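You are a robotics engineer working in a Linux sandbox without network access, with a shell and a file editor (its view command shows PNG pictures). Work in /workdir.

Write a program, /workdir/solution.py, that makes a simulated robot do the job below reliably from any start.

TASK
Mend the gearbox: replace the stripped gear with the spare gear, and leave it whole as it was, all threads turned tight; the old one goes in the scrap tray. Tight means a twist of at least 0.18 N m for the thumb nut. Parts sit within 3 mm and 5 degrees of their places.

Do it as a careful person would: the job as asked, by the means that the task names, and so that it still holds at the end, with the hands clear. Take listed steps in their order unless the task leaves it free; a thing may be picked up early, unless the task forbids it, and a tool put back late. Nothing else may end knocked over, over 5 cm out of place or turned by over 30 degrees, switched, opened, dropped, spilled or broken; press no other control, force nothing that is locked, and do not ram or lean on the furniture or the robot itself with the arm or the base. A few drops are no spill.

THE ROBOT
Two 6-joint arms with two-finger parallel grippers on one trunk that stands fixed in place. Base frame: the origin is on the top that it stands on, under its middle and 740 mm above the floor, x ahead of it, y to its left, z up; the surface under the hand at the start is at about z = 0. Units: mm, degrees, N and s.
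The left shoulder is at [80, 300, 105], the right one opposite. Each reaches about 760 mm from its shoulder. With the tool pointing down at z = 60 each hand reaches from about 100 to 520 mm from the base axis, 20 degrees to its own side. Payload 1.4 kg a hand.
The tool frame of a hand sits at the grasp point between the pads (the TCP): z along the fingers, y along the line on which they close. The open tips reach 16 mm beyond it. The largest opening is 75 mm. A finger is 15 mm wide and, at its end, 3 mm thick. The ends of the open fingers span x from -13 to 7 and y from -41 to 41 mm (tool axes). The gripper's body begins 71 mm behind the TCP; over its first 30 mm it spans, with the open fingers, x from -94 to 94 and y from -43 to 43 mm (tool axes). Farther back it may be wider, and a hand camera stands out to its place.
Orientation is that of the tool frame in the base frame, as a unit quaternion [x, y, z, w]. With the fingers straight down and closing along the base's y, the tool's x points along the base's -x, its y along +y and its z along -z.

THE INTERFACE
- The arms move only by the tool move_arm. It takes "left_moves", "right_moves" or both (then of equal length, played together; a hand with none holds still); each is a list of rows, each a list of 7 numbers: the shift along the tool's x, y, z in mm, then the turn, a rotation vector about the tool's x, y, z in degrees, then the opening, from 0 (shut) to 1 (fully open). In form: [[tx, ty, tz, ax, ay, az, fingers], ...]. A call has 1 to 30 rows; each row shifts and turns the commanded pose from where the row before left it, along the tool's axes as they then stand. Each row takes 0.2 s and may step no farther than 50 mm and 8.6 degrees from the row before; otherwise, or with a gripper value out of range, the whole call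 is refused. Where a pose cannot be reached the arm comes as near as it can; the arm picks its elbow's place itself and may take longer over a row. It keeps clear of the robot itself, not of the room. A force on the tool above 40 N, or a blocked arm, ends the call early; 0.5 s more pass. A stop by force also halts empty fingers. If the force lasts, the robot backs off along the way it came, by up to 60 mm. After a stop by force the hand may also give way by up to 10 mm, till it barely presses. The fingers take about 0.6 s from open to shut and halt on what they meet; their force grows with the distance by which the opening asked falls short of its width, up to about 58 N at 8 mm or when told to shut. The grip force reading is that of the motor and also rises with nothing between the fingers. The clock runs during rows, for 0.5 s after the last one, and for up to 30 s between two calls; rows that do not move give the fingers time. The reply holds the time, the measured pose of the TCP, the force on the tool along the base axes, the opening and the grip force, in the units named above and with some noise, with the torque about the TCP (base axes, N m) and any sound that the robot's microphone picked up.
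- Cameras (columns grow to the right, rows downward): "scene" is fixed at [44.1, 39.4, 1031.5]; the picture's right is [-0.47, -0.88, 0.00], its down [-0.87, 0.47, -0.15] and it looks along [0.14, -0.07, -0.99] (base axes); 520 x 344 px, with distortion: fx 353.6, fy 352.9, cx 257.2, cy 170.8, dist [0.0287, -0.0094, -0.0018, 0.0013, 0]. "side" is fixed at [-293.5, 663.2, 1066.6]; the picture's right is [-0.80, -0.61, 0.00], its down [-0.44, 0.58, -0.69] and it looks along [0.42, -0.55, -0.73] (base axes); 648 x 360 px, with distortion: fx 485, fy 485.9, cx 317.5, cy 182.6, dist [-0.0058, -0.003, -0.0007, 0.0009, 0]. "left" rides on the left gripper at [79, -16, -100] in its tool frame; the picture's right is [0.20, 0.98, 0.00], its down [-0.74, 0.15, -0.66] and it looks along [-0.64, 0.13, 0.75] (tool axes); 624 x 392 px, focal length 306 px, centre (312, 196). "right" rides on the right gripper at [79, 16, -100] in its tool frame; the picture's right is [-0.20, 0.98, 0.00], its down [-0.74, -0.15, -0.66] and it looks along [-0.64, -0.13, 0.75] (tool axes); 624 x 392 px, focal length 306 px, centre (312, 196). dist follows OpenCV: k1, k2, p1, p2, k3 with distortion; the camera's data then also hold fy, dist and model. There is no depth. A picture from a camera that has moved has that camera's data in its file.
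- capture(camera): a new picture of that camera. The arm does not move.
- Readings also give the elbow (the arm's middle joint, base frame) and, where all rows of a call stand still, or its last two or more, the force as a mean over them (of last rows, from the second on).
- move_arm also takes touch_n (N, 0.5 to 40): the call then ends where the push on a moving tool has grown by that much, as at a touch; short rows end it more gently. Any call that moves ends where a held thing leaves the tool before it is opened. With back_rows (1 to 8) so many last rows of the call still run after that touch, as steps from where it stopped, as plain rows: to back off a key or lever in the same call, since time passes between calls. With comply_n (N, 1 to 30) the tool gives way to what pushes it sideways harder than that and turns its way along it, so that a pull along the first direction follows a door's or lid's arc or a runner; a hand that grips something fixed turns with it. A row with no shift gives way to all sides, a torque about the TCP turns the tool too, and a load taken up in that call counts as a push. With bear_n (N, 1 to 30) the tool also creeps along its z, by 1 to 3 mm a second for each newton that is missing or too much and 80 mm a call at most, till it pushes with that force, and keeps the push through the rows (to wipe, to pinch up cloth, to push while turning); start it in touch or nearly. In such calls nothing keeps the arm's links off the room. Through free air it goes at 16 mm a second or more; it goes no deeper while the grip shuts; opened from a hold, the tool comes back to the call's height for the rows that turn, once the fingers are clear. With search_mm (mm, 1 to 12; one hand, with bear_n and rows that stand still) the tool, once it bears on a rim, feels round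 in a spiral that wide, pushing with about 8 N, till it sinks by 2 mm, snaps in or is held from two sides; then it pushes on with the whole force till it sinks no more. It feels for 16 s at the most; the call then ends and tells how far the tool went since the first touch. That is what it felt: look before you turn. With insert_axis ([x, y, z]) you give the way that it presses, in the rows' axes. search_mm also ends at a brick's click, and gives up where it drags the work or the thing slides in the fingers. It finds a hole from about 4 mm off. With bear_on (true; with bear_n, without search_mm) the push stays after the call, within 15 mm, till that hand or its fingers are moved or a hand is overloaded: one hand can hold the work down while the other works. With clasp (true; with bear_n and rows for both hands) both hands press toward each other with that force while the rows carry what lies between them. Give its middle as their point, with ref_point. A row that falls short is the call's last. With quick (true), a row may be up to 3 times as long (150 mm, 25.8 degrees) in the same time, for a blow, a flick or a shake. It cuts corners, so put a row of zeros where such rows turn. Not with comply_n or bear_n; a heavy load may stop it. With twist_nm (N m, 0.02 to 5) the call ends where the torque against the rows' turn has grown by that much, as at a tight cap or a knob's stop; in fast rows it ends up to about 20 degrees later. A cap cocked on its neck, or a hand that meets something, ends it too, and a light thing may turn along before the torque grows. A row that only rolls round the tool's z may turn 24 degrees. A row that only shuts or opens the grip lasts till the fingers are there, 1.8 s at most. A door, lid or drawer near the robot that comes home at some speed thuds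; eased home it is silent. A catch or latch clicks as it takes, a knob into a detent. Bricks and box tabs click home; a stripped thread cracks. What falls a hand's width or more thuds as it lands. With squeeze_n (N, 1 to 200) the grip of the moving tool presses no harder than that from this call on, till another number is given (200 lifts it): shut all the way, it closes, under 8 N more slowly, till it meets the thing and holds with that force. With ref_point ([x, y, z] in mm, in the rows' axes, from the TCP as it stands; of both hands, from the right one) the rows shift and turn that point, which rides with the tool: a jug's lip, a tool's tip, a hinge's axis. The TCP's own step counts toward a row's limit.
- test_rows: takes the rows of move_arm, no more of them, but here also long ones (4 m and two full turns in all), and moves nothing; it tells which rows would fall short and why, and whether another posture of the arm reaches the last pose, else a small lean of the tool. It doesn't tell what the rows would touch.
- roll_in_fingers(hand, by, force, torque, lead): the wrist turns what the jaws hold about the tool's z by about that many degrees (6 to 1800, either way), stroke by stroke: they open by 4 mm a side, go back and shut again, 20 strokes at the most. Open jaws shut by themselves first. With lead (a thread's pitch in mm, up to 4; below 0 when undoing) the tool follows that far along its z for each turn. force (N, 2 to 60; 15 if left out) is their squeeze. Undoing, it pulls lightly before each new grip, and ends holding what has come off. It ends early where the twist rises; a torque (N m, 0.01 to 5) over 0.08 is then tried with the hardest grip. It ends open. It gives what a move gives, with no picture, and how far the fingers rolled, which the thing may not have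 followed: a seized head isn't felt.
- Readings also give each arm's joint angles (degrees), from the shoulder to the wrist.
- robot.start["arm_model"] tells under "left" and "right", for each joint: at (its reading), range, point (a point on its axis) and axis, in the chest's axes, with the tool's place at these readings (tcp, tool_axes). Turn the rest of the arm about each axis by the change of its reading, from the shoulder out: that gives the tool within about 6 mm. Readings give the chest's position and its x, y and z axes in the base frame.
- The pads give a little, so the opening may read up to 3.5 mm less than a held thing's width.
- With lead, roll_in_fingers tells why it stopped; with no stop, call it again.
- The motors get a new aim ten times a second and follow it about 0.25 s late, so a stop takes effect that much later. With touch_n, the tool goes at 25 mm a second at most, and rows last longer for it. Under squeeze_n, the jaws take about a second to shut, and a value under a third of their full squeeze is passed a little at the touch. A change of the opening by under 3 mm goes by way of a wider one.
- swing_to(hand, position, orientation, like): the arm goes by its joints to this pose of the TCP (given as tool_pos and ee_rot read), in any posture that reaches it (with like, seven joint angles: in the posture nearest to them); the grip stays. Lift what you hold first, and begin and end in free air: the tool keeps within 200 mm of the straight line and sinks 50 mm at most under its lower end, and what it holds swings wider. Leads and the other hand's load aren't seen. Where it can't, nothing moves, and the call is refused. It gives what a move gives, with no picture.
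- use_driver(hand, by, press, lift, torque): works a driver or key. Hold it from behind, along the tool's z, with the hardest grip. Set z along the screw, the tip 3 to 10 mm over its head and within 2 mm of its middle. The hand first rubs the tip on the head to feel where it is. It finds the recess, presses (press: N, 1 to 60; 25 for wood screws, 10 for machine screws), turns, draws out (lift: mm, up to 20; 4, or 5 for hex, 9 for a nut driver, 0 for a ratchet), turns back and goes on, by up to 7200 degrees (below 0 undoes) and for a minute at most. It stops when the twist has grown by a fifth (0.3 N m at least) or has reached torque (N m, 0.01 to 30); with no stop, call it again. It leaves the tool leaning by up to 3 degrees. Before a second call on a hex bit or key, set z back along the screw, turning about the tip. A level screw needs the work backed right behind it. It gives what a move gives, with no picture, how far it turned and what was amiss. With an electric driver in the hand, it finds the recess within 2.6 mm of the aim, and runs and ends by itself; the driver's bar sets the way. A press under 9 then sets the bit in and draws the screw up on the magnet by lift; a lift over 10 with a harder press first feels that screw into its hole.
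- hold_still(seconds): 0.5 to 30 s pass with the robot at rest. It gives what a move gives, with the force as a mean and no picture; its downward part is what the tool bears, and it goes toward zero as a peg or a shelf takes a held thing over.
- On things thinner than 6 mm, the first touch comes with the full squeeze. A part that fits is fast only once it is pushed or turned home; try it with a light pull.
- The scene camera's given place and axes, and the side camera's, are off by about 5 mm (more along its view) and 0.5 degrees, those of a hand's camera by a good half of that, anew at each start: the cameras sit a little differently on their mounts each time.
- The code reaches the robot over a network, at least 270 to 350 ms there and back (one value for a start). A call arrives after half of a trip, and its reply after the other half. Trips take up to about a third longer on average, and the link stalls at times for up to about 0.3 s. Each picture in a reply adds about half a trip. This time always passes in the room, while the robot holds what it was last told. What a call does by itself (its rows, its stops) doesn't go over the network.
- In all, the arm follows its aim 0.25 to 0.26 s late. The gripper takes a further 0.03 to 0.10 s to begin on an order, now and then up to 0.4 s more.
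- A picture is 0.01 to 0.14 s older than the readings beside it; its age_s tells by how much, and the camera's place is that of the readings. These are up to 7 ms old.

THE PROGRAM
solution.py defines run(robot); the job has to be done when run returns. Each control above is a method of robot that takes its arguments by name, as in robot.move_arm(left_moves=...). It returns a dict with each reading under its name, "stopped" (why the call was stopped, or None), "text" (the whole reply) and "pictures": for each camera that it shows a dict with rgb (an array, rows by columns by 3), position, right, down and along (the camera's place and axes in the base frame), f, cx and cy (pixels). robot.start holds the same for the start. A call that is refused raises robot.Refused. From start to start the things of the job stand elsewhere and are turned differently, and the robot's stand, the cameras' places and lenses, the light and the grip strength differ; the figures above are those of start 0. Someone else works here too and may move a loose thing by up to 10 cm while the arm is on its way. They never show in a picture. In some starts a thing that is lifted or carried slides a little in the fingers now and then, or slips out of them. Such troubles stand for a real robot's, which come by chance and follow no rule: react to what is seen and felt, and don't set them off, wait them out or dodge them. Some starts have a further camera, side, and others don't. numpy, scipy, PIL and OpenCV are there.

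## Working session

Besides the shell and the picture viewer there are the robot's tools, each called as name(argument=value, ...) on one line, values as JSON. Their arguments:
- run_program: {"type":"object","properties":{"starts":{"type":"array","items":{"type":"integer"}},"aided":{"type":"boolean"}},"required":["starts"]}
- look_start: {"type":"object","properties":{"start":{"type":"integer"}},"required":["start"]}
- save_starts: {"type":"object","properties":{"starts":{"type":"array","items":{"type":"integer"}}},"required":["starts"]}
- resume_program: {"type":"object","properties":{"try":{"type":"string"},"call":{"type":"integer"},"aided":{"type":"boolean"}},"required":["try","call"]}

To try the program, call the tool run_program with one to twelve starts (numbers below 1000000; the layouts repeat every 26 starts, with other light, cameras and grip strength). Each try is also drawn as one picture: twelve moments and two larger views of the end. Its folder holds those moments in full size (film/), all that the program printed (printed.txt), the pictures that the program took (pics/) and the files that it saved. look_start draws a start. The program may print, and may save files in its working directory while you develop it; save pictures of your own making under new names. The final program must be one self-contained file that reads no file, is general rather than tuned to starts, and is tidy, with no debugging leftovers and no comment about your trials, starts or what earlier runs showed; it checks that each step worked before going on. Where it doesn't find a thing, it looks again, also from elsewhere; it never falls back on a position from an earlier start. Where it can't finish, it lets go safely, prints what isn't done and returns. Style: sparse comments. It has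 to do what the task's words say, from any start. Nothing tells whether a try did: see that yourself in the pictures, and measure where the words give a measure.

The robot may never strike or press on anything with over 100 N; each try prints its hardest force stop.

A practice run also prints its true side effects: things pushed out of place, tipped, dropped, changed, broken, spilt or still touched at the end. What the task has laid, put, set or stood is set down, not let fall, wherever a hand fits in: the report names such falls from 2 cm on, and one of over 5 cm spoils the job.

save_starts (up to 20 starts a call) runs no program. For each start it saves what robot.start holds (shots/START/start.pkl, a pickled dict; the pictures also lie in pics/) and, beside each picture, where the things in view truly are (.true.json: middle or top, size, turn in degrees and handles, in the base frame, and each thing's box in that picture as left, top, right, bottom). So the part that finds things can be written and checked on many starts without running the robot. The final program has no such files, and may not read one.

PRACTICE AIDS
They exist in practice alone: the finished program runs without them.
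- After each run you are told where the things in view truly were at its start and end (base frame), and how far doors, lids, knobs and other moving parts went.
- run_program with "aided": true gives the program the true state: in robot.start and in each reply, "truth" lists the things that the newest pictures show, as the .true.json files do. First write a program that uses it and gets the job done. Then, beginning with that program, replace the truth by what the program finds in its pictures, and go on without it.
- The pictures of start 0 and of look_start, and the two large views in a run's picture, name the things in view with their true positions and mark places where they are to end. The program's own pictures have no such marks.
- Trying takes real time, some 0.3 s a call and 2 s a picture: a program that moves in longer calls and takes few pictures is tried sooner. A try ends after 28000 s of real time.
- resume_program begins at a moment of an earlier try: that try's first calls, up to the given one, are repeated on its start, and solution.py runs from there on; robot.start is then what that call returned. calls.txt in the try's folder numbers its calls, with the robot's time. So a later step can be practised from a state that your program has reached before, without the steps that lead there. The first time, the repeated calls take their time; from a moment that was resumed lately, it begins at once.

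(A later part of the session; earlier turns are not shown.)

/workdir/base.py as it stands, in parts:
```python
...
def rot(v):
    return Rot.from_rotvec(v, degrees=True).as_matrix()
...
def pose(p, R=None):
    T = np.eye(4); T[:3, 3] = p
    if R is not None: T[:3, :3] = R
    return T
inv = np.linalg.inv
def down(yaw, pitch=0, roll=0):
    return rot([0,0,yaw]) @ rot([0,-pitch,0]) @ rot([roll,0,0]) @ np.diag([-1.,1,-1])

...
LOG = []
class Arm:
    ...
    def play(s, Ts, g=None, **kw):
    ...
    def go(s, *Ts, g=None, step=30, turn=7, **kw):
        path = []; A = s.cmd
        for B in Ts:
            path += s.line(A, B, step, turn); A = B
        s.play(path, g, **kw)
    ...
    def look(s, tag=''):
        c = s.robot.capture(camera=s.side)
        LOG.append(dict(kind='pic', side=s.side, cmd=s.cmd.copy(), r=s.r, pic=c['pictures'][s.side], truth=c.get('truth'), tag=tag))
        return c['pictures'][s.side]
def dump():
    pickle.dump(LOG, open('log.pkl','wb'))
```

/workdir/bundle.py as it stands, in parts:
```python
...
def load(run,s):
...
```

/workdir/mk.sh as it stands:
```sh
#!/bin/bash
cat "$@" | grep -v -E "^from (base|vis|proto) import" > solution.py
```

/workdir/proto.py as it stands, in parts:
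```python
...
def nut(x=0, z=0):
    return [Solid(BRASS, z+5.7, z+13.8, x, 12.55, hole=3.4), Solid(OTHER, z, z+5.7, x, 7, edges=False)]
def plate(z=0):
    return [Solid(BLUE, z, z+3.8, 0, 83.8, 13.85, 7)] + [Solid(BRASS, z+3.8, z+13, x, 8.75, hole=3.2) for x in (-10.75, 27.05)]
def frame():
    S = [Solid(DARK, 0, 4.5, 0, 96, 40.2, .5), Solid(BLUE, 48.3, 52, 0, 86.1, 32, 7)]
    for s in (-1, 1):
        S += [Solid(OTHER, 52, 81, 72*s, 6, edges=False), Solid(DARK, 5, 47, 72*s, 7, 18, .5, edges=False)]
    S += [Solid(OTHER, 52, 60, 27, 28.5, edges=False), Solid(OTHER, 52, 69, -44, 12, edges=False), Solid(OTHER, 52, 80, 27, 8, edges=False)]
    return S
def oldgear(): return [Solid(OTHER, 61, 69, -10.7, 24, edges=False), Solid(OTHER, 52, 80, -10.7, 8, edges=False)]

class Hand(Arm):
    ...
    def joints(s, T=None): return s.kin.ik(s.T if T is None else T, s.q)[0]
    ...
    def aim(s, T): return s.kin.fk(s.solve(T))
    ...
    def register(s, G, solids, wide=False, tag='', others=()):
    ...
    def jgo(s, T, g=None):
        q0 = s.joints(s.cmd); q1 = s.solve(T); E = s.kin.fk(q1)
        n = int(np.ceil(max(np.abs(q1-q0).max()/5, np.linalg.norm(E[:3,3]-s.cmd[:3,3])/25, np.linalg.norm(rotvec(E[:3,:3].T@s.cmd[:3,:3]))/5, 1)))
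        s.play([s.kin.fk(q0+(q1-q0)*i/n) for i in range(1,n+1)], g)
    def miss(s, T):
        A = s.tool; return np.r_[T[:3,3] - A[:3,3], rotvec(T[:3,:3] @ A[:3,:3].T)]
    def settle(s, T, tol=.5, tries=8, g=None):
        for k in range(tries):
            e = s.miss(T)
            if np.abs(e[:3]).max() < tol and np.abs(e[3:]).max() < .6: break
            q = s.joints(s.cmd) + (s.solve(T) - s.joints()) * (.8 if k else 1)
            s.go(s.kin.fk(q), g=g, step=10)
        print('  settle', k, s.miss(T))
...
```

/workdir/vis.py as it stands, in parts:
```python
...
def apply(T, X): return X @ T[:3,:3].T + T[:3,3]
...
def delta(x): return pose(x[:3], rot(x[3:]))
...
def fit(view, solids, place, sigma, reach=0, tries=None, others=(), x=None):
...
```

run_program(starts=[0], aided=true)

```text
start 0: the program ran to its end; ended at 315 s after 182 calls; force stops 0; side effects: sd nut2 is still touched; picture: runs/007_start0/film.png
truly, at the start (base frame, mm): output gear middle [280.0, -164.0, 66.0], turned -90.0 degrees; spare gear middle [268.0, -291.0, 14.0], turned 103.0 degrees; bearing plate middle [280.0, -137.0, 87.0], turned -90.0 degrees; thumb nut middle [280.0, -65.0, 92.0], turned -90.0 degrees; thumb nut middle [280.0, -209.0, 92.0], turned -90.0 degrees; stripped gear middle [280.0, -126.0, 66.0], turned -90.0 degrees; scrap top [145.0, 133.0, 4.0], turned -123.0 degrees; gearbox leaflet middle [520.0, -37.0, 133.0], turned -83.0 degrees; scrap tray middle [145.0, 133.0, 14.0], turned -123.0 degrees; box of circlips middle [650.0, -488.0, 37.0], turned -92.0 degrees; cross screwdriver middle [390.0, 699.0, 101.0], turned -90.0 degrees; box of motor brushes middle [658.0, -623.0, 37.0], turned -87.0 degrees
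truly, at the end (base frame, mm): output gear middle [280.0, -164.0, 66.0], turned -90.0 degrees; spare gear middle [268.0, -291.0, 14.0], turned 103.0 degrees; bearing plate middle [280.0, -137.0, 87.0], turned -90.0 degrees; thumb nut middle [280.0, -65.0, 92.0], turned -90.0 degrees; thumb nut middle [299.0, -240.0, 115.0], turned -67.0 degrees; stripped gear middle [280.0, -126.0, 66.0], turned -90.0 degrees; scrap top [145.0, 133.0, 4.0], turned -123.0 degrees; gearbox leaflet middle [520.0, -37.0, 133.0], turned -83.0 degrees; scrap tray middle [145.0, 133.0, 14.0], turned -123.0 degrees; cross screwdriver middle [390.0, 699.0, 101.0], turned -90.0 degrees; tool block middle [390.0, 740.0, 35.0], turned -90.0 degrees
[-0.1, 0.13, -0.09] pull [ 0.8  -0.24 -1.05] [-1.8, -1.5, -5.0] [([280.0, -209.0, 96.0], 95.0)]
  settle 3 [ 0.53  0.31 -0.13 -0.13  0.    0.05]
9 23.9 t 6.8 [-0.58 -0.16  0.17] [ 0.41 -0.05 -0.84 -0.13 -0.42  0.48] [-0.09, -0.16, -0.1] pull [ 0.59  0.35 -1.09] [-2.0, -0.5, -4.0] [([280.0, -209.0, 97.0], -84.0)]
  settle 1 [ 0.04  0.79  0.15 -0.04 -0.06  0.3 ]
10 23.9 t 6.8 [-0.98  0.    0.24] [ 0.38 -0.34 -0.77  0.04 -0.38  0.32] [0.06, 0.1, -0.1] pull [ 0.59  0.06 -0.98] [-0.7, -1.3, -3.4] [([280.0, -209.0, 97.0], 96.0)]
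  settle 2 [-0.96  0.49 -0.24  0.03  0.03  0.14]
11 23.8 t 6.9 [-0.96  0.49 -0.26] [-0.09  0.43 -1.25  0.03 -0.4   0.06] [-0.07, -0.03, -0.08] pull [-0.16  0.81 -3.55] [-1.2, -0.9, -3.5] [([280.0, -209.0, 100.0], -84.0)]
  settle 2 [ 0.54 -0.06  0.32 -0.   -0.21  0.04]
reg  f=0.83 n=125 [-0.33 -0.14  0.22  0.01 -0.05 -0.1 ]
12 24.0 t 6.9 [0.04 0.08 0.41] [-0.33  0.87 -0.53  0.37 -0.59  0.37] [-0.08, -0.07, -0.09] pull [-0.25  0.48 -3.43] [4.4, 2.4, 0.9] [([280.0, -209.0, 100.0], 97.0)]
  settle 1 [-0.46 -0.3  -0.26  0.06 -0.2   0.03]
13 23.7 t 6.9 [-0.47  0.08 -0.88] [-0.66  1.72 -1.31  0.17 -0.9   0.37] [-0.03, -0.05, -0.1] pull [-0.68  0.95 -3.97] [-2.2, -0.9, -0.9] [([281.0, -209.0, 100.0], -83.0)]
  settle 1 [-0.05  0.37  0.56 -0.05 -0.14  0.04]
14 24.1 t 6.8 [-0.36  0.26  0.48] [-0.64  0.83 -0.27 -0.06 -1.03  0.12] [0.02, 0.09, 0.02] pull [-1.03  0.62 -2.97] [-0.4, -0.6, -1.0] [([281.0, -208.0, 100.0], 97.0)]
  settle 1 [-0.34  0.73 -0.23 -0.15 -0.09 -0.06]
15 23.5 t 6.9 [-0.35  0.35 -0.1 ] [-0.23  1.13 -0.72 -0.25 -0.91 -0.03] [-0.04, -0.07, -0.1] pull [-0.63  0.64 -3.9 ] [-1.0, -0.3, -1.7] [([281.0, -209.0, 101.0], -82.0)]
  settle 2 [ 0.94  0.3   0.21 -0.07  0.02  0.2 ]
reg  f=0.83 n=124 [-0.48  0.24 -0.17  0.03 -0.05  0.2 ]
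16 23.7 t 6.8 [-1.06  0.22 -0.39] [-0.74  0.7  -0.65  0.06 -0.95  0.16] [0.1, 0.05, -0.01] pull [-1.53  0.18 -4.12] [-1.1, -0.8, -2.4] [([281.0, -208.0, 101.0], 98.0)]
  settle 7 [-0.78 -0.61  0.44  0.05  0.11 -0.18]
17 25.1 t 6.8 [-7.68 -2.18  0.07] [-4.53 -6.53 -0.44 -2.11 -0.07 -0.54] [-0.1, 0.0, -0.08] pull [-0.7  -2.68 -2.96] [-1.5, 1.0, -2.4] [([280.0, -202.0, 99.0], -138.0)]
  settle 1 [-0.58  0.55  0.39  0.08  0.36  0.23]
18 8.7 t 6.9 [-3.4  -1.07  0.91] [-2.83  3.97  0.3   0.56 -0.63  0.15] [0.0, -0.04, -0.08] pull [-4.41  3.23 -4.57] [-0.7, 0.3, -2.5] [([292.0, -224.0, 101.0], -68.0)]
reg up f=0.93 n=187 [-0.53  0.1   0.84  0.19  0.06 -0.06]
reg up f=0.95 n=173 [-0.05  0.03 -0.27  0.01 -0.17 -0.23]
```

```bash
cd /workdir; grep -v settle runs/007_start0/printed.txt | cut -c1-220; ls runs/007_start0/pics | tail -40 | grep png; ls runs/007_start0
```

```text
mount 0.9545454545454546 [-0.1   2.37 -3.84  0.01  0.03  0.1 ]
reg  f=0.92 n=468 [-0.17 -4.43 -2.09  1.6   3.1  -2.58]
reg  f=0.96 n=346 [1.7  0.81 1.27 0.16 0.59 0.02]
reg  f=0.93 n=188 [ 1.74 -0.2  -0.33 -0.2  -0.02 -0.4 ]
reg  f=0.83 n=124 [-0.61  0.47  0.5   0.    0.12  0.16]
0 24.0 t 6.8 [-1.25  0.51  0.48] [ 0.64 -0.99 -0.76 -0.21 -0.3   0.61] [-0.06, 0.27, -0.12] pull [ 1.05 -0.49 -1.08] [-1.8, -0.8, -5.1] [([280.0, -209.0, 92.0], 91.0)]
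1 24.3 t 6.8 [-0.07  0.2   0.  ] [ 0.68 -0.51 -0.83 -0.38 -0.34  0.68] [-0.2, 0.11, -0.1] pull [ 1.15 -0.29 -1.08] [-2.2, -3.1, -7.1] [([280.0, -209.0, 93.0], -89.0)]
2 23.8 t 6.9 [-0.18 -0.38  0.61] [ 0.26  0.17 -0.26 -0.15 -0.21  0.61] [0.02, 0.09, -0.09] pull [ 0.75  0.38 -0.5 ] [0.1, -1.9, -4.5] [([280.0, -209.0, 93.0], 92.0)]
3 23.8 t 6.8 [-0.58 -0.27  0.57] [ 0.15  0.37 -0.48  0.01 -0.18  0.44] [-0.2, 0.13, -0.13] pull [ 0.73  0.97 -0.73] [-0.7, -0.6, -6.9] [([280.0, -209.0, 94.0], -88.0)]
reg  f=0.82 n=123 [ 0.33  0.01 -0.09 -0.07 -0.05 -0.05]
4 23.9 t 6.9 [-0.36  0.08  0.63] [ 0.5  -0.35 -0.71  0.14 -0.18  0.55] [0.11, 0.16, -0.13] pull [ 0.98  0.05 -1.08] [-1.6, -1.6, -4.2] [([280.0, -209.0, 94.0], 93.0)]
5 24.1 t 6.8 [-0.24  0.13  1.03] [ 0.52 -0.66 -0.4   0.01 -0.37  0.55] [0.02, 0.03, -0.1] pull [ 0.92 -0.26 -0.62] [-1.5, -1.5, -3.6] [([280.0, -209.0, 95.0], -86.0)]
6 23.7 t 7.1 [-0.72 -0.17  0.01] [ 0.56 -0.67 -0.77 -0.22 -0.51  0.46] [0.04, 0.01, -0.02] pull [ 0.94 -0.36 -1.21] [-2.1, -1.1, -5.3] [([280.0, -209.0, 95.0], 94.0)]
7 23.9 t 6.8 [-0.55 -0.53  0.03] [ 0.76 -1.15 -1.12 -0.4  -0.38  0.56] [-0.12, 0.15, -0.09] pull [ 0.95 -0.65 -1.37] [-0.3, -0.7, -2.5] [([280.0, -209.0, 96.0], -85.0)]
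reg  f=0.82 n=122 [-0.56  0.01 -0.27 -0.   -0.01  0.18]
8 23.8 t 6.9 [-0.96  1.34  0.2 ] [ 0.5  -0.63 -0.79 -0.25 -0.19  0.33] [-0.1, 0.13, -0.09] pull [ 0.8  -0.24 -1.05] [-1.8, -1.5, -5.0] [([280.0, -209.0, 96.0], 95.0)]
9 23.9 t 6.8 [-0.58 -0.16  0.17] [ 0.41 -0.05 -0.84 -0.13 -0.42  0.48] [-0.09, -0.16, -0.1] pull [ 0.59  0.35 -1.09] [-2.0, -0.5, -4.0] [([280.0, -209.0, 97.0], -84.0)]
10 23.9 t 6.8 [-0.98  0.    0.24] [ 0.38 -0.34 -0.77  0.04 -0.38  0.32] [0.06, 0.1, -0.1] pull [ 0.59  0.06 -0.98] [-0.7, -1.3, -3.4] [([280.0, -209.0, 97.0], 96.0)]
11 23.8 t 6.9 [-0.96  0.49 -0.26] [-0.09  0.43 -1.25  0.03 -0.4   0.06] [-0.07, -0.03, -0.08] pull [-0.16  0.81 -3.55] [-1.2, -0.9, -3.5] [([280.0, -209.0, 100.0], -84.0)]
reg  f=0.83 n=125 [-0.33 -0.14  0.22  0.01 -0.05 -0.1 ]
12 24.0 t 6.9 [0.04 0.08 0.41] [-0.33  0.87 -0.53  0.37 -0.59  0.37] [-0.08, -0.07, -0.09] pull [-0.25  0.48 -3.43] [4.4, 2.4, 0.9] [([280.0, -209.0, 100.0], 97.0)]
13 23.7 t 6.9 [-0.47  0.08 -0.88] [-0.66  1.72 -1.31  0.17 -0.9   0.37] [-0.03, -0.05, -0.1] pull [-0.68  0.95 -3.97] [-2.2, -0.9, -0.9] [([281.0, -209.0, 100.0], -83.0)]
14 24.1 t 6.8 [-0.36  0.26  0.48] [-0.64  0.83 -0.27 -0.06 -1.03  0.12] [0.02, 0.09, 0.02] pull [-1.03  0.62 -2.97] [-0.4, -0.6, -1.0] [([281.0, -208.0, 100.0], 97.0)]
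15 23.5 t 6.9 [-0.35  0.35 -0.1 ] [-0.23  1.13 -0.72 -0.25 -0.91 -0.03] [-0.04, -0.07, -0.1] pull [-0.63  0.64 -3.9 ] [-1.0, -0.3, -1.7] [([281.0, -209.0, 101.0], -82.0)]
reg  f=0.83 n=124 [-0.48  0.24 -0.17  0.03 -0.05  0.2 ]
16 23.7 t 6.8 [-1.06  0.22 -0.39] [-0.74  0.7  -0.65  0.06 -0.95  0.16] [0.1, 0.05, -0.01] pull [-1.53  0.18 -4.12] [-1.1, -0.8, -2.4] [([281.0, -208.0, 101.0], 98.0)]
17 25.1 t 6.8 [-7.68 -2.18  0.07] [-4.53 -6.53 -0.44 -2.11 -0.07 -0.54] [-0.1, 0.0, -0.08] pull [-0.7  -2.68 -2.96] [-1.5, 1.0, -2.4] [([280.0, -202.0, 99.0], -138.0)]
18 8.7 t 6.9 [-3.4  -1.07  0.91] [-2.83  3.97  0.3   0.56 -0.63  0.15] [0.0, -0.04, -0.08] pull [-4.41  3.23 -4.57] [-0.7, 0.3, -2.5] [([292.0, -224.0, 101.0], -68.0)]
reg up f=0.93 n=187 [-0.53  0.1   0.84  0.19  0.06 -0.06]
reg up f=0.95 n=173 [-0.05  0.03 -0.27  0.01 -0.17 -0.23]
060_right.png
070_right.png
082_right.png
093_right.png
099_right.png
104_right.png
116_right.png
125_right.png
135_right.png
142_right.png
147_right.png
156_right.png
165_right.png
174_right.png
180_right.png
185_right.png
201_right.png
210_right.png
212_right.png
214_right.png
calls.txt
film
film.png
log.pkl
pics
printed.txt
solution.py
state.pkl
```

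```bash
cd /workdir; python3 - <<'EOF'
import cv2, numpy as np
ims=[cv2.imread(f'runs/007_start0/pics/{n}_right.png') for n in ('099','142','212','214')]
cv2.imwrite('v/a.png', np.vstack([np.hstack(ims[:2]),np.hstack(ims[2:])]))
EOF
cat runs/007_start0/calls.txt | sed -n 100,135p | tr '\n' ';'
```

```text
100 181.4 s move_arm;101 182.6 s move_arm;102 182.9 s capture;103 184.1 s move_arm;104 185.2 s move_arm;105 187.7 s move_arm;106 188.7 s move_arm;107 189.7 s move_arm;108 191.4 s move_arm;109 197.1 s move_arm;110 198.3 s move_arm;111 198.5 s capture;112 199.7 s move_arm;113 200.9 s move_arm;114 203.3 s move_arm;115 204.3 s move_arm;116 205.3 s move_arm;117 205.6 s capture;118 207.6 s move_arm;119 213.2 s move_arm;120 214.5 s move_arm;121 214.8 s capture;122 215.9 s move_arm;123 217.2 s move_arm;124 219.6 s move_arm;125 220.6 s move_arm;126 222.3 s move_arm;127 228.0 s move_arm;128 229.2 s move_arm;129 229.4 s capture;130 230.6 s move_arm;131 231.8 s move_arm;132 234.2 s move_arm;133 235.2 s move_arm;134 237.0 s move_arm;135 242.6 s move_arm;
```

View /workdir/v/a.png

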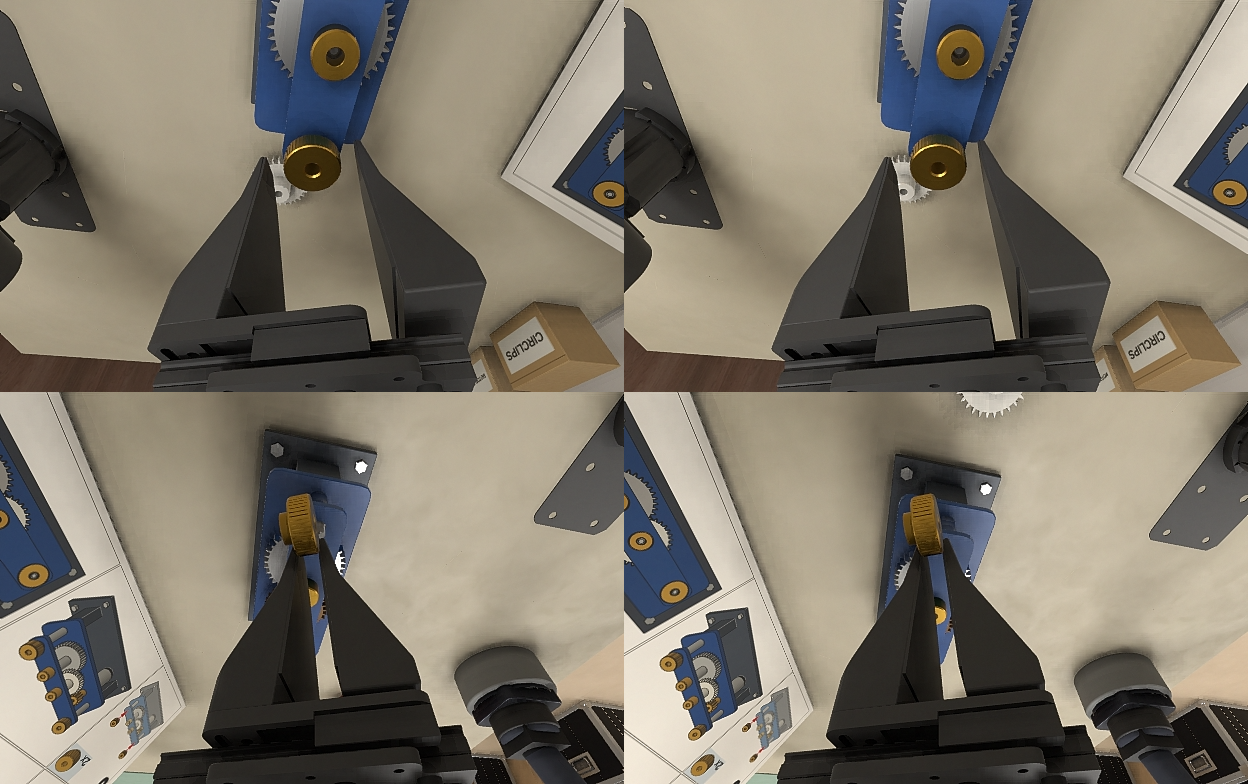

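```bash
cd /workdir; python3 - <<'EOF'
import pickle, numpy as np
s = pickle.load(open('runs/007_start0/state.pkl','rb'))
print(repr(s[2].tolist()))
open('st7.py','w').write('CAM=np.array(%r)\nOBS=[tuple(np.array(v) for v in o) for o in %r]\nCAL=np.array(%r)\n' % (s[0].tolist(), [[v.tolist() for v in o] for o in s[1]], s[2].tolist()))
EOF
cat > exp5.py <<'EOF'
FLIP = pose([0,0,0], np.diag([-1.,1,-1]))
def run(robot):
    G = pose([280,-137, 0], rot([0,0,-90]))
    side = 'right'
    try: print('read', len(open('/workdir/runs/007_start0/state.pkl','rb').read()))
    except Exception as e: print(e)
    print(list(robot.start.keys()))
    a = Hand(robot, side); base = a.kin.P[0]; a.g = 0
    try:
        a.cam, a.obs, a.cal = CAM, OBS, CAL
        az = lambda p: np.degrees(np.arctan2(p[1]-base[1], p[0]-base[0]))
        S = frame() + oldgear() + plate(81.7) + nut(-72, 85.3)
        N = apply(G, np.array([72,0,0.])); y0 = az(N)
        at = lambda z, y, x=1.5: pose(N + [0,0,z] - down(y0+y) @ [x,0,0], down(y0+y))
        def truth():
            return [(t['centre'], t['yaw'], t['tilt']) for t in LOG[-1]['truth'] if t['name']=='thumb nut' and np.linalg.norm(t['centre'][:2]-N[:2]) < 50]
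        H = pose([1.5,0,18]) @ FLIP
        def held(v, H):
            x, f, n, i = fit(v, nut(), lambda x: inv(a.cam) @ H @ delta(x), [2,.5,2,1,3,.01], 6, None, [(S, inv(a.tool @ a.cam) @ G)])
            H = H @ delta(x); print('held', round(f,2), n, x, (a.tool @ H)[:3,3], truth()); return H
        a.go(pose([0,0,18]) @ a.cmd)
        for y, x in ((90,1.5), (90, 25), (0, 25), (-90, 25), (-90, 1.5)):
            a.jgo(at(125, y, x)); v = a.register(G, S, others=[(nut(), H)]); H = held(v, H)
        def over(z, y):
            R = down(y0+y); return pose(N + [0,0,z], R @ FLIP[:3,:3]) @ inv(H)
        a.settle(over(96, -90)); v = a.register(G, S, others=[(nut(), H)]); H = held(v, H)
        a.jgo(over(99, 0)); a.jgo(over(99, 90));
        a.settle(over(97, 90), .3); v = a.register(G, S, others=[(nut(), H)]); H = held(v, H)
        a.settle(over(97, 90), .3)
        for k in range(7):
            a.go(pose([0,0,-2]) @ a.cmd); print('down', a.miss(over(90, 90)), a.r[side+'_wrist_force'])
        v = a.register(G, S, others=[(nut(), H)]); H = held(v, H)
        z = 103+5.5
        for k in range(14):
            a.play([a.aim(at(z - 4 - .5*i/24, 90 - 7.5*i)) for i in range(1, 25)], twist_nm=.3)
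            m1 = a.miss(at(z-.5, -90)); tq = a.r[side+'_wrist_torque']; st = a.r['stopped']
            a.look('in')
            print(k, a.width, m1, tq, a.r[side+'_wrist_force'], truth(), st)
            if st: break
            z = truth()[0][0][2] + 11
            a.play([a.aim(at(z, -90))])
            a.play([a.cmd], g=.55)
            a.play([a.aim(at(z, -90 + 22.5*i)) for i in range(1, 9)], quick=True)
            a.settle(at(z, 90), 1)
            a.play([a.cmd], g=0)
        print(a.r['text'])
    finally:
        dump()
EOF
./mk.sh base.py vis.py proto.py st7.py exp5.py
```

```text
[1.1400339265799813, -0.11185869364496018, 0.009539656835434365, 2.707011858445698, 1.9423472638225145, -1.470764225110379, 11.301611668059287, 1.9537895675122994, -1.0417238305693592, 0.09197494696386278, 0.3145196050381493, -0.25682918743012867, -0.2787618850057879, 0.356333490388286, -0.03642759447770155]
```

resume_program(try="007_start0", call=110, aided=true)

```text
start 0: the program ran to its end; ended at 420 s after 130 calls; force stops 0; side effects: sd nut2 is still touched; picture: runs/008_start0/film.png
truly, at the start (base frame, mm): output gear middle [280.0, -164.0, 66.0], turned -90.0 degrees; spare gear middle [268.0, -291.0, 14.0], turned 103.0 degrees; bearing plate middle [280.0, -137.0, 87.0], turned -90.0 degrees; thumb nut middle [280.0, -65.0, 92.0], turned -90.0 degrees; thumb nut middle [280.0, -209.0, 92.0], turned -90.0 degrees; stripped gear middle [280.0, -126.0, 66.0], turned -90.0 degrees; scrap top [145.0, 133.0, 4.0], turned -123.0 degrees; gearbox leaflet middle [520.0, -37.0, 133.0], turned -83.0 degrees; scrap tray middle [145.0, 133.0, 14.0], turned -123.0 degrees; box of circlips middle [650.0, -488.0, 37.0], turned -92.0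 degrees; cross screwdriver middle [390.0, 699.0, 101.0], turned -90.0 degrees; box of motor brushes middle [658.0, -623.0, 37.0], turned -87.0 degrees
truly, at the end (base frame, mm): output gear middle [280.0, -164.0, 66.0], turned -90.0 degrees; spare gear middle [268.0, -291.0, 14.0], turned 103.0 degrees; bearing plate middle [280.0, -137.0, 87.0], turned -90.0 degrees; thumb nut middle [280.0, -65.0, 92.0], turned -90.0 degrees; thumb nut middle [280.0, -209.0, 91.0], turned -109.0 degrees; stripped gear middle [280.0, -126.0, 66.0], turned -90.0 degrees; scrap top [145.0, 133.0, 4.0], turned -123.0 degrees; gearbox leaflet middle [520.0, -37.0, 133.0], turned -83.0 degrees; scrap tray middle [145.0, 133.0, 14.0], turned -123.0 degrees; cross screwdriver middle [390.0, 699.0, 101.0], turned -90.0 degrees; tool block middle [390.0, 740.0, 35.0], turned -90.0 degrees
1.0, 0)] None
  settle 1 [-0.15 -0.03 -0.22 -0.08 -0.    0.06]
5 23.9 [-1.14  0.75  1.18 -0.06  0.41 -1.01] [-0.07, 0.05, 0.04] [2.4, 0.5, 1.2] [([280.0, -209.0, 95.0], -79.0, 0)] None
  settle 1 [-0.16  0.17 -0.31 -0.02  0.09 -0.26]
6 23.7 [-0.64 -0.32  0.92 -0.21  0.4  -0.69] [0.02, 0.19, 0.12] [5.0, -0.3, 4.4] [([280.0, -209.0, 94.0], 100.0, 0)] None
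  settle 1 [ 0.67  0.1   0.13  0.24  0.07 -0.26]
7 24.0 [-1.05  0.5   1.63  0.24  0.24 -0.61] [-0.01, 0.0, 0.04] [1.6, 1.7, 1.5] [([280.0, -209.0, 94.0], -80.0, 0)] None
  settle 1 [-0.02 -0.43 -0.66 -0.4  -0.08 -0.09]
8 23.5 [-1.25  1.16  1.35  0.21  0.39 -0.61] [-0.03, 0.03, 0.11] [-4.0, 0.1, -0.5] [([280.0, -209.0, 93.0], 100.0, 0)] None
  settle 3 [ 0.91  0.58  0.87  0.01 -0.07 -0.17]
9 23.9 [-1.25  1.17  1.4   0.23  0.22 -1.11] [-0.01, -0.15, 0.09] [2.1, 0.2, 1.4] [([280.0, -209.0, 93.0], -80.0, 0)] None
  settle 2 [ 0.43  0.96  0.14  0.11 -0.14 -0.01]
10 23.7 [-1.14  1.54  1.42  0.13  0.28 -1.11] [-0.1, 0.13, 0.03] [6.0, 3.4, 2.5] [([280.0, -209.0, 92.0], 101.0, 0)] None
  settle 1 [-0.03  0.25 -0.28 -0.25 -0.05 -0.25]
11 23.5 [-1.07  0.31  0.94  0.2   0.39 -1.27] [0.15, -0.03, 0.15] [2.6, 0.7, 2.8] [([280.0, -209.0, 92.0], -80.0, 0)] None
  settle 1 [ 0.4   0.48 -0.32  0.05  0.19 -0.17]
   !! ['stopped in row 5 (right hand): the torque grew by the amount asked; the commanded pose is now the measured one']
12 23.8 [   0.92   -2.68   -0.48    0.01    0.27 -150.88] [-0.03, -0.02, -0.02] [-0.1, 0.0, 0.9] [([280.0, -209.0, 91.0], -109.0, 0)] stopped in row 5 (right hand): the torque grew by the amount asked; the commanded pose is now the measured one
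clock: 419.8
left_tool_pos: [397.1, 296.9, 109.7]
left_ee_rot: [-0.001, 1.0, -0.001, -0.012]
left_wrist_force: [-0.2, -0.5, 0.0]
left_wrist_torque: [0.0, 0.0, 0.05]
left_width: 74.8
left_grasp_force: 0.0
left_joint angles: [0.4, 25.8, 0.0, 76.6, 79.0, 89.8, 0.5]
left_elbow: [193.8, 301.3, 343.3]
right_tool_pos: [276.3, -202.9, 101.3]
right_ee_rot: [-0.647, 0.762, 0.014, 0.03]
right_wrist_force: [-0.1, 0.0, 0.9]
right_wrist_torque: [-0.03, -0.02, -0.02]
right_width: 23.8
right_grasp_force: 26.8
right_joint angles: [30.8, -4.4, 0.0, 113.7, 67.6, 87.9, -49.8]
right_elbow: [60.5, -300.7, 369.4]
right joints allow a turn about the tool's z of: [180.0, -70.0]
chest position: [0.2, 0.0, 104.8]
chest axes: [[1.0, 0.0, 0.0], [0.0, 1.0, 0.0], [0.0, 0.0, 1.0]]
stopped in row 5 (right hand): the torque grew by the amount asked; the commanded pose is now the measured one
```

```bash
cd /workdir; head -60 runs/008_start0/printed.txt | cut -c1-250; ls runs/008_start0/pics | grep png | tr '\n' ' '; tail -5 runs/008_start0/calls.txt
```

```text
read 6305
['stopped', 'text', 'clock', 'left_tool_pos', 'left_ee_rot', 'left_wrist_force', 'left_wrist_torque', 'left_width', 'left_grasp_force', 'left_joint angles', 'left_elbow', 'right_tool_pos', 'right_ee_rot', 'right_wrist_force', 'right_wrist_torque', 'r
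reg  f=0.94 n=222 [-0.13  0.28  0.56 -0.09 -0.08  0.11]
held 0.89 25 [-0.21 -0.34  0.91  0.27  0.15 -0.  ] [ 282.06 -208.42  109.13] [([282.0, -208.0, 115.0], -83.0, 1)]
reg  f=0.91 n=90 [-0.28 -0.66 -0.09  0.08  0.04 -0.15]
held 0.97 32 [-0.17 -0.14  0.09  0.06  0.51 -0.  ] [ 271.03 -187.04  108.15] [([271.0, -187.0, 114.0], -83.0, 1)]
reg  f=0.88 n=327 [-0.24  0.48 -0.44 -0.03  0.1  -0.21]
held 0.95 38 [ 0.15 -0.03 -0.12 -0.03 -0.07 -0.  ] [ 301.97 -199.83  109.62] [([302.0, -200.0, 116.0], -172.0, 1)]
reg  f=1.00 n=53 [ 0.36 -0.44 -0.51  0.02 -0.1  -0.09]
held 0.95 38 [ 0.03 -0.04 -0.03  0.02 -0.04  0.  ] [ 290.35 -230.2   110.17] [([290.0, -230.0, 116.0], 97.0, 1)]
reg  f=0.90 n=129 [-1.21  0.08  0.53 -0.13  0.08  0.21]
held 0.95 38 [-0.16  0.03  0.18 -0.05 -0.1  -0.  ] [ 281.69 -210.37  109.36] [([282.0, -210.0, 116.0], 97.0, 0)]
  settle 2 [ 0.26  0.33 -0.41 -0.04  0.22  0.16]
reg  f=0.94 n=127 [ 0.09 -0.38 -0.21  0.08  0.05  0.09]
held 0.92 37 [-0.12  0.02  0.14 -0.05  0.11  0.  ] [ 279.37 -209.26   96.76] [([279.0, -209.0, 103.0], 96.0, 1)]
  settle 7 [-0.12  0.08  0.   -0.01 -0.14  0.22]
reg  f=0.95 n=212 [-0.85 -0.33  0.74  0.1  -0.   -0.17]
held 0.88 30 [-0.15  0.05  0.19 -0.06  0.06  0.  ] [ 280.09 -208.3    96.45] [([280.0, -208.0, 102.0], -83.0, 1)]
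  settle 7 [ 0.33  0.19 -0.32 -0.11  0.08 -0.1 ]
down [-0.24  0.65 -4.99 -0.21  0.13 -0.1 ] [0.0, 0.7, 0.2]
down [-0.35  0.36 -3.59 -0.21  0.14 -0.1 ] [0.4, 1.4, 1.8]
down [ 0.02  0.27 -1.51 -0.11  0.08 -0.26] [0.0, 0.2, 1.4]
down [ 0.03  0.17 -1.49 -0.21  0.14 -0.26] [1.7, 1.6, 4.1]
down [ 0.03  0.17 -1.39 -0.21  0.14 -0.26] [2.4, 1.4, 6.9]
down [ 0.13  0.17 -1.29 -0.21  0.14 -0.26] [2.3, 2.5, 7.8]
down [ 0.12  0.18 -1.17 -0.24  0.3  -0.26] [2.9, 0.6, 9.5]
reg  f=0.92 n=202 [ 0.58  0.12 -0.7   0.02  0.01  0.02]
held 0.94 34 [-0.13  0.01  0.02  0.01  0.52 -0.  ] [ 280.14 -209.82   91.88] [([280.0, -209.0, 97.0], -83.0, 0)]
0 23.8 [-0.66  0.04  0.75  0.21  0.4  -1.02] [-0.04, 0.18, 0.14] [5.5, 0.5, 3.6] [([280.0, -209.0, 97.0], 98.0, 0)] None
  settle 1 [ 1.   -0.67 -0.94  0.02 -0.06 -0.26]
1 23.7 [-1.34  1.58  0.22  0.35  0.41 -1.12] [-0.21, 0.11, 0.09] [5.0, 3.4, 4.3] [([280.0, -209.0, 97.0], -81.0, 0)] None
  settle 1 [ 0.68 -0.57 -0.75  0.15  0.14 -0.17]
2 24.0 [-0.95  0.91  2.    0.4   0.27 -0.87] [0.1, -0.2, 0.1] [-0.7, -0.7, 0.0] [([280.0, -209.0, 96.0], 100.0, 0)] None
  settle 1 [ 0.24  0.96  0.35  0.1  -0.14 -0.26]
3 24.0 [-0.83  0.17  1.3  -0.06  0.   -1.11] [0.05, -0.16, 0.02] [1.7, 1.6, 1.9] [([280.0, -209.0, 96.0], -80.0, 0)] None
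  settle 1 [-0.16  0.56 -0.53  0.07  0.02 -0.26]
4 23.9 [-0.94  0.67  0.85  0.04  0.35 -1.11] [-0.09, -0.05, 0.06] [1.4, 0.8, 1.4] [([280.0, -209.0, 95.0], 101.0, 0)] None
  settle 1 [-0.15 -0.03 -0.22 -0.08 -0.    0.06]
5 23.9 [-1.14  0.75  1.18 -0.06  0.41 -1.01] [-0.07, 0.05, 0.04] [2.4, 0.5, 1.2] [([280.0, -209.0, 95.0], -79.0, 0)] None
  settle 1 [-0.16  0.17 -0.31 -0.02  0.09 -0.26]
6 23.7 [-0.64 -0.32  0.92 -0.21  0.4  -0.69] [0.02, 0.19, 0.12] [5.0, -0.3, 4.4] [([280.0, -209.0, 94.0], 100.0, 0)] None
  settle 1 [ 0.67  0.1   0.13  0.24  0.07 -0.26]
7 24.0 [-1.05  0.5   1.63  0.24  0.24 -0.61] [-0.01, 0.0, 0.04] [1.6, 1.7, 1.5] [([280.0, -209.0, 94.0], -80.0, 0)] None
  settle 1 [-0.02 -0.43 -0.66 -0.4  -0.08 -0.09]
8 23.5 [-1.25  1.16  1.35  0.21  0.39 -0.61] [-0.03, 0.03, 0.11] [-4.0, 0.1, -0.5] [([280.0, -209.0, 93.0], 100.0, 0)] None
  settle 3 [ 0.91  0.58  0.87  0.01 -0.07 -0.17]
9 23.9 [-1.25  1.17  1.4   0.23  0.22 -1.11] [-0.01, -0.15, 0.09] [2.1, 0.2, 1.4] [([280.0, -209.0, 93.0], -80.0, 0)] None
  settle 2 [ 0.43  0.96  0.14  0.11 -0.14 -0.01]
10 23.7 [-1.14  1.54  1.42  0.13  0.28 -1.11] [-0.1, 0.13, 0.03] [6.0, 3.4, 2.5] [([280.0, -209.0, 92.0], 101.0, 0)] None
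  settle 1 [-0.03  0.25 -0.28 -0.25 -0.05 -0.25]
11 23.5 [-1.07  0.31  0.94  0.2   0.39 -1.27] [0.15, -0.03, 0.15] [2.6, 0.7, 2.8] [([280.0, -209.0, 92.0], -80.0, 0)] None
  settle 1 [ 0.4   0.48 -0.32  0.05  0.19 -0.17]
   !! ['stopped in row 5 (right hand): the torque grew by the amount asked; the commanded pose is now the measured one']
12 23.8 [   0.92   -2.68   -0.48    0.01    0.27 -150.88] [-0.03, -0.02, -0.02] [-0.1, 0.0, 0.9] [([280.0, -209.0, 91.0], -109.0, 0)] stopped in row 5 (right hand): the torque grew by the amount asked; the commanded pose is now the measured one
clock: 419.8
left_tool_pos: [397.1, 296.9, 109.7]
left_ee_rot: [-0.001, 1.0, -0.001, -0.012]
left_wrist_force: [-0.2, -0.5, 0.0]
left_wrist_torque: [0.0, 0.0, 0.05]
left_width: 74.8
139_right.png 141_right.png 144_right.png 146_right.png 148_right.png 151_right.png 164_right.png 181_right.png 183_right.png 191_right.png 199_right.png 207_right.png 215_right.png 222_right.png 230_right.png 238_right.png 245_right.png 255_right.png 264_right.png 271_right.png 279_right.png 236 414.1 s move_arm
237 415.1 s move_arm
238 416.9 s move_arm
239 419.8 s move_arm
240 420.1 s capture
```

```bash
cd /workdir; cat > exp6.py <<'EOF'
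def run(robot):
    G = pose([280,-137, 0], rot([0,0,-90]))
    side = 'right'
    a = Hand(robot, side); base = a.kin.P[0]; a.g = 0
    try:
        a.cam, a.obs, a.cal = CAM, OBS, CAL
        N = apply(G, np.array([72,0,0.]))
        def truth():
            return [(t['centre'], t['yaw'], t['tilt']) for t in LOG[-1]['truth'] if t['name']=='thumb nut' and np.linalg.norm(t['centre'][:2]-N[:2]) < 50]
        T0 = a.cmd.copy()
        def turn(d, tag):
            a.go(T0 @ pose([1.5,0,0]) @ pose([0,0,0], rot([0,0,d])) @ pose([-1.5,0,0]), turn=2)
            a.play([a.cmd]*2)
            a.look()
            print(tag, d, 'lag', a.joints(a.cmd) - a.joints(), a.r[side+'_wrist_torque'][2], a.r[side+'_wrist_force'], a.width, a.r[side+'_grasp_force'], truth())
        for d in (2, 4, 6, 8, 11, 15, 20, 30): turn(d, 'soft')
        a.play([a.cmd]*5, g=0, squeeze_n=200)
        for d in (35, 40, 50, 65, 90): turn(d, 'hard')
    finally:
        dump()
EOF
./mk.sh base.py vis.py proto.py st7.py exp6.py
python3 - <<'EOF'
import cv2, numpy as np
ims=[cv2.resize(cv2.imread(f'runs/008_start0/pics/{n}_right.png')[60:256,156:468],None,fx=2,fy=2,interpolation=cv2.INTER_CUBIC) for n in ('139','141','144','146','148','164')]
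cv2.imwrite('v/a.png', np.vstack([np.hstack(ims[:2]),np.hstack(ims[2:4]),np.hstack(ims[4:])]))
EOF
```

```text
(no output)
```

resume_program(try="008_start0", call=239, aided=true)

```text
start 0: the program ran to its end; ended at 465 s after 40 calls; force stops 0; side effects: sd cover is still touched; sd nut2 is still touched; picture: runs/009_start0/film.png
truly, at the start (base frame, mm): output gear middle [280.0, -164.0, 66.0], turned -90.0 degrees; spare gear middle [268.0, -291.0, 14.0], turned 103.0 degrees; bearing plate middle [280.0, -137.0, 87.0], turned -90.0 degrees; thumb nut middle [280.0, -65.0, 92.0], turned -90.0 degrees; thumb nut middle [280.0, -209.0, 92.0], turned -90.0 degrees; stripped gear middle [280.0, -126.0, 66.0], turned -90.0 degrees; scrap top [145.0, 133.0, 4.0], turned -123.0 degrees; gearbox leaflet middle [520.0, -37.0, 133.0], turned -83.0 degrees; scrap tray middle [145.0, 133.0, 14.0], turned -123.0 degrees; box of circlips middle [650.0, -488.0, 37.0], turned -92.0 degrees; cross screwdriver middle [390.0, 699.0, 101.0], turned -90.0 degrees; box of motor brushes middle [658.0, -623.0, 37.0], turned -87.0 degrees
truly, at the end (base frame, mm): motor pinion middle [280.0, -93.0, 61.0], turned -90.0 degrees; output gear middle [280.0, -164.0, 66.0], turned -90.0 degrees; spare gear middle [268.0, -291.0, 14.0], turned 103.0 degrees; bearing plate middle [280.0, -137.0, 87.0], turned -90.0 degrees; thumb nut middle [280.0, -65.0, 92.0], turned -90.0 degrees; thumb nut middle [280.0, -209.0, 91.0], turned -150.0 degrees; stripped gear middle [280.0, -126.0, 66.0], turned -90.0 degrees; scrap top [145.0, 133.0, 4.0], turned -123.0 degrees; gearbox leaflet middle [520.0, -37.0, 133.0], turned -83.0 degrees; scrap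 tray middle [145.0, 133.0, 14.0], turned -123.0 degrees; cross screwdriver middle [390.0, 699.0, 101.0], turned -90.0 degrees; tool block middle [390.0, 740.0, 35.0], turned -90.0 degrees
soft 2 lag [-0.21  0.3  -0.3   0.12 -0.    1.38] 0.17 [-0.5, -0.6, 0.2] 24.0 28.9 [([280.0, -209.0, 91.0], -110.0, 0)]
soft 4 lag [-0.25  0.35 -0.35  0.16 -0.05  1.55] 0.17 [-1.4, -1.0, 0.2] 24.0 27.8 [([280.0, -209.0, 91.0], -112.0, 0)]
soft 6 lag [-0.32  0.41 -0.45  0.23 -0.1   1.75] 0.17 [-2.1, -0.4, -0.4] 24.0 28.3 [([280.0, -209.0, 91.0], -113.0, 0)]
soft 8 lag [-0.25  0.28 -0.31  0.13 -0.06  1.63] 0.15 [-2.0, 0.7, -0.9] 24.0 27.9 [([280.0, -209.0, 91.0], -116.0, 0)]
soft 11 lag [-0.34  0.2  -0.25  0.09 -0.15  1.64] 0.19 [-1.2, -0.9, -0.8] 24.0 28.2 [([280.0, -209.0, 91.0], -118.0, 0)]
soft 15 lag [-0.43  0.22 -0.29  0.18 -0.26  1.42] 0.19 [-1.2, -0.2, -0.7] 24.0 29.0 [([280.0, -209.0, 91.0], -123.0, 0)]
soft 20 lag [-0.54  0.43 -0.44  0.41 -0.25  1.99] 0.24 [-1.5, -1.6, 0.0] 24.0 28.6 [([280.0, -209.0, 91.0], -127.0, 0)]
soft 30 lag [-0.4   0.27 -0.39  0.11 -0.27  2.38] 0.3 [-1.8, -1.8, 0.0] 24.2 30.6 [([280.0, -209.0, 91.0], -128.0, 0)]
hard 35 lag [-0.72 -0.01 -0.17 -0.12 -0.35  3.99] 0.59 [-2.4, -1.0, 0.6] 23.9 57.4 [([280.0, -209.0, 91.0], -129.0, 0)]
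hard 40 lag [-0.59  0.06 -0.1  -0.02 -0.25  3.66] 0.52 [-0.8, 0.3, 0.0] 23.9 56.5 [([280.0, -209.0, 91.0], -130.0, 0)]
hard 50 lag [-0.5   0.02 -0.05  0.19 -0.41  1.9 ] 0.27 [-0.3, -0.3, 0.1] 23.8 55.2 [([280.0, -209.0, 91.0], -137.0, 0)]
hard 65 lag [-0.78  0.    0.11  0.22 -0.51  3.12] 0.44 [-0.3, 0.1, -0.1] 23.6 53.5 [([280.0, -209.0, 91.0], -143.0, 0)]
hard 90 lag [-0.56 -0.19  0.65  0.83 -1.11  1.89] 0.23 [3.0, 0.6, 1.9] 24.2 56.4 [([280.0, -209.0, 91.0], -150.0, 0)]
```

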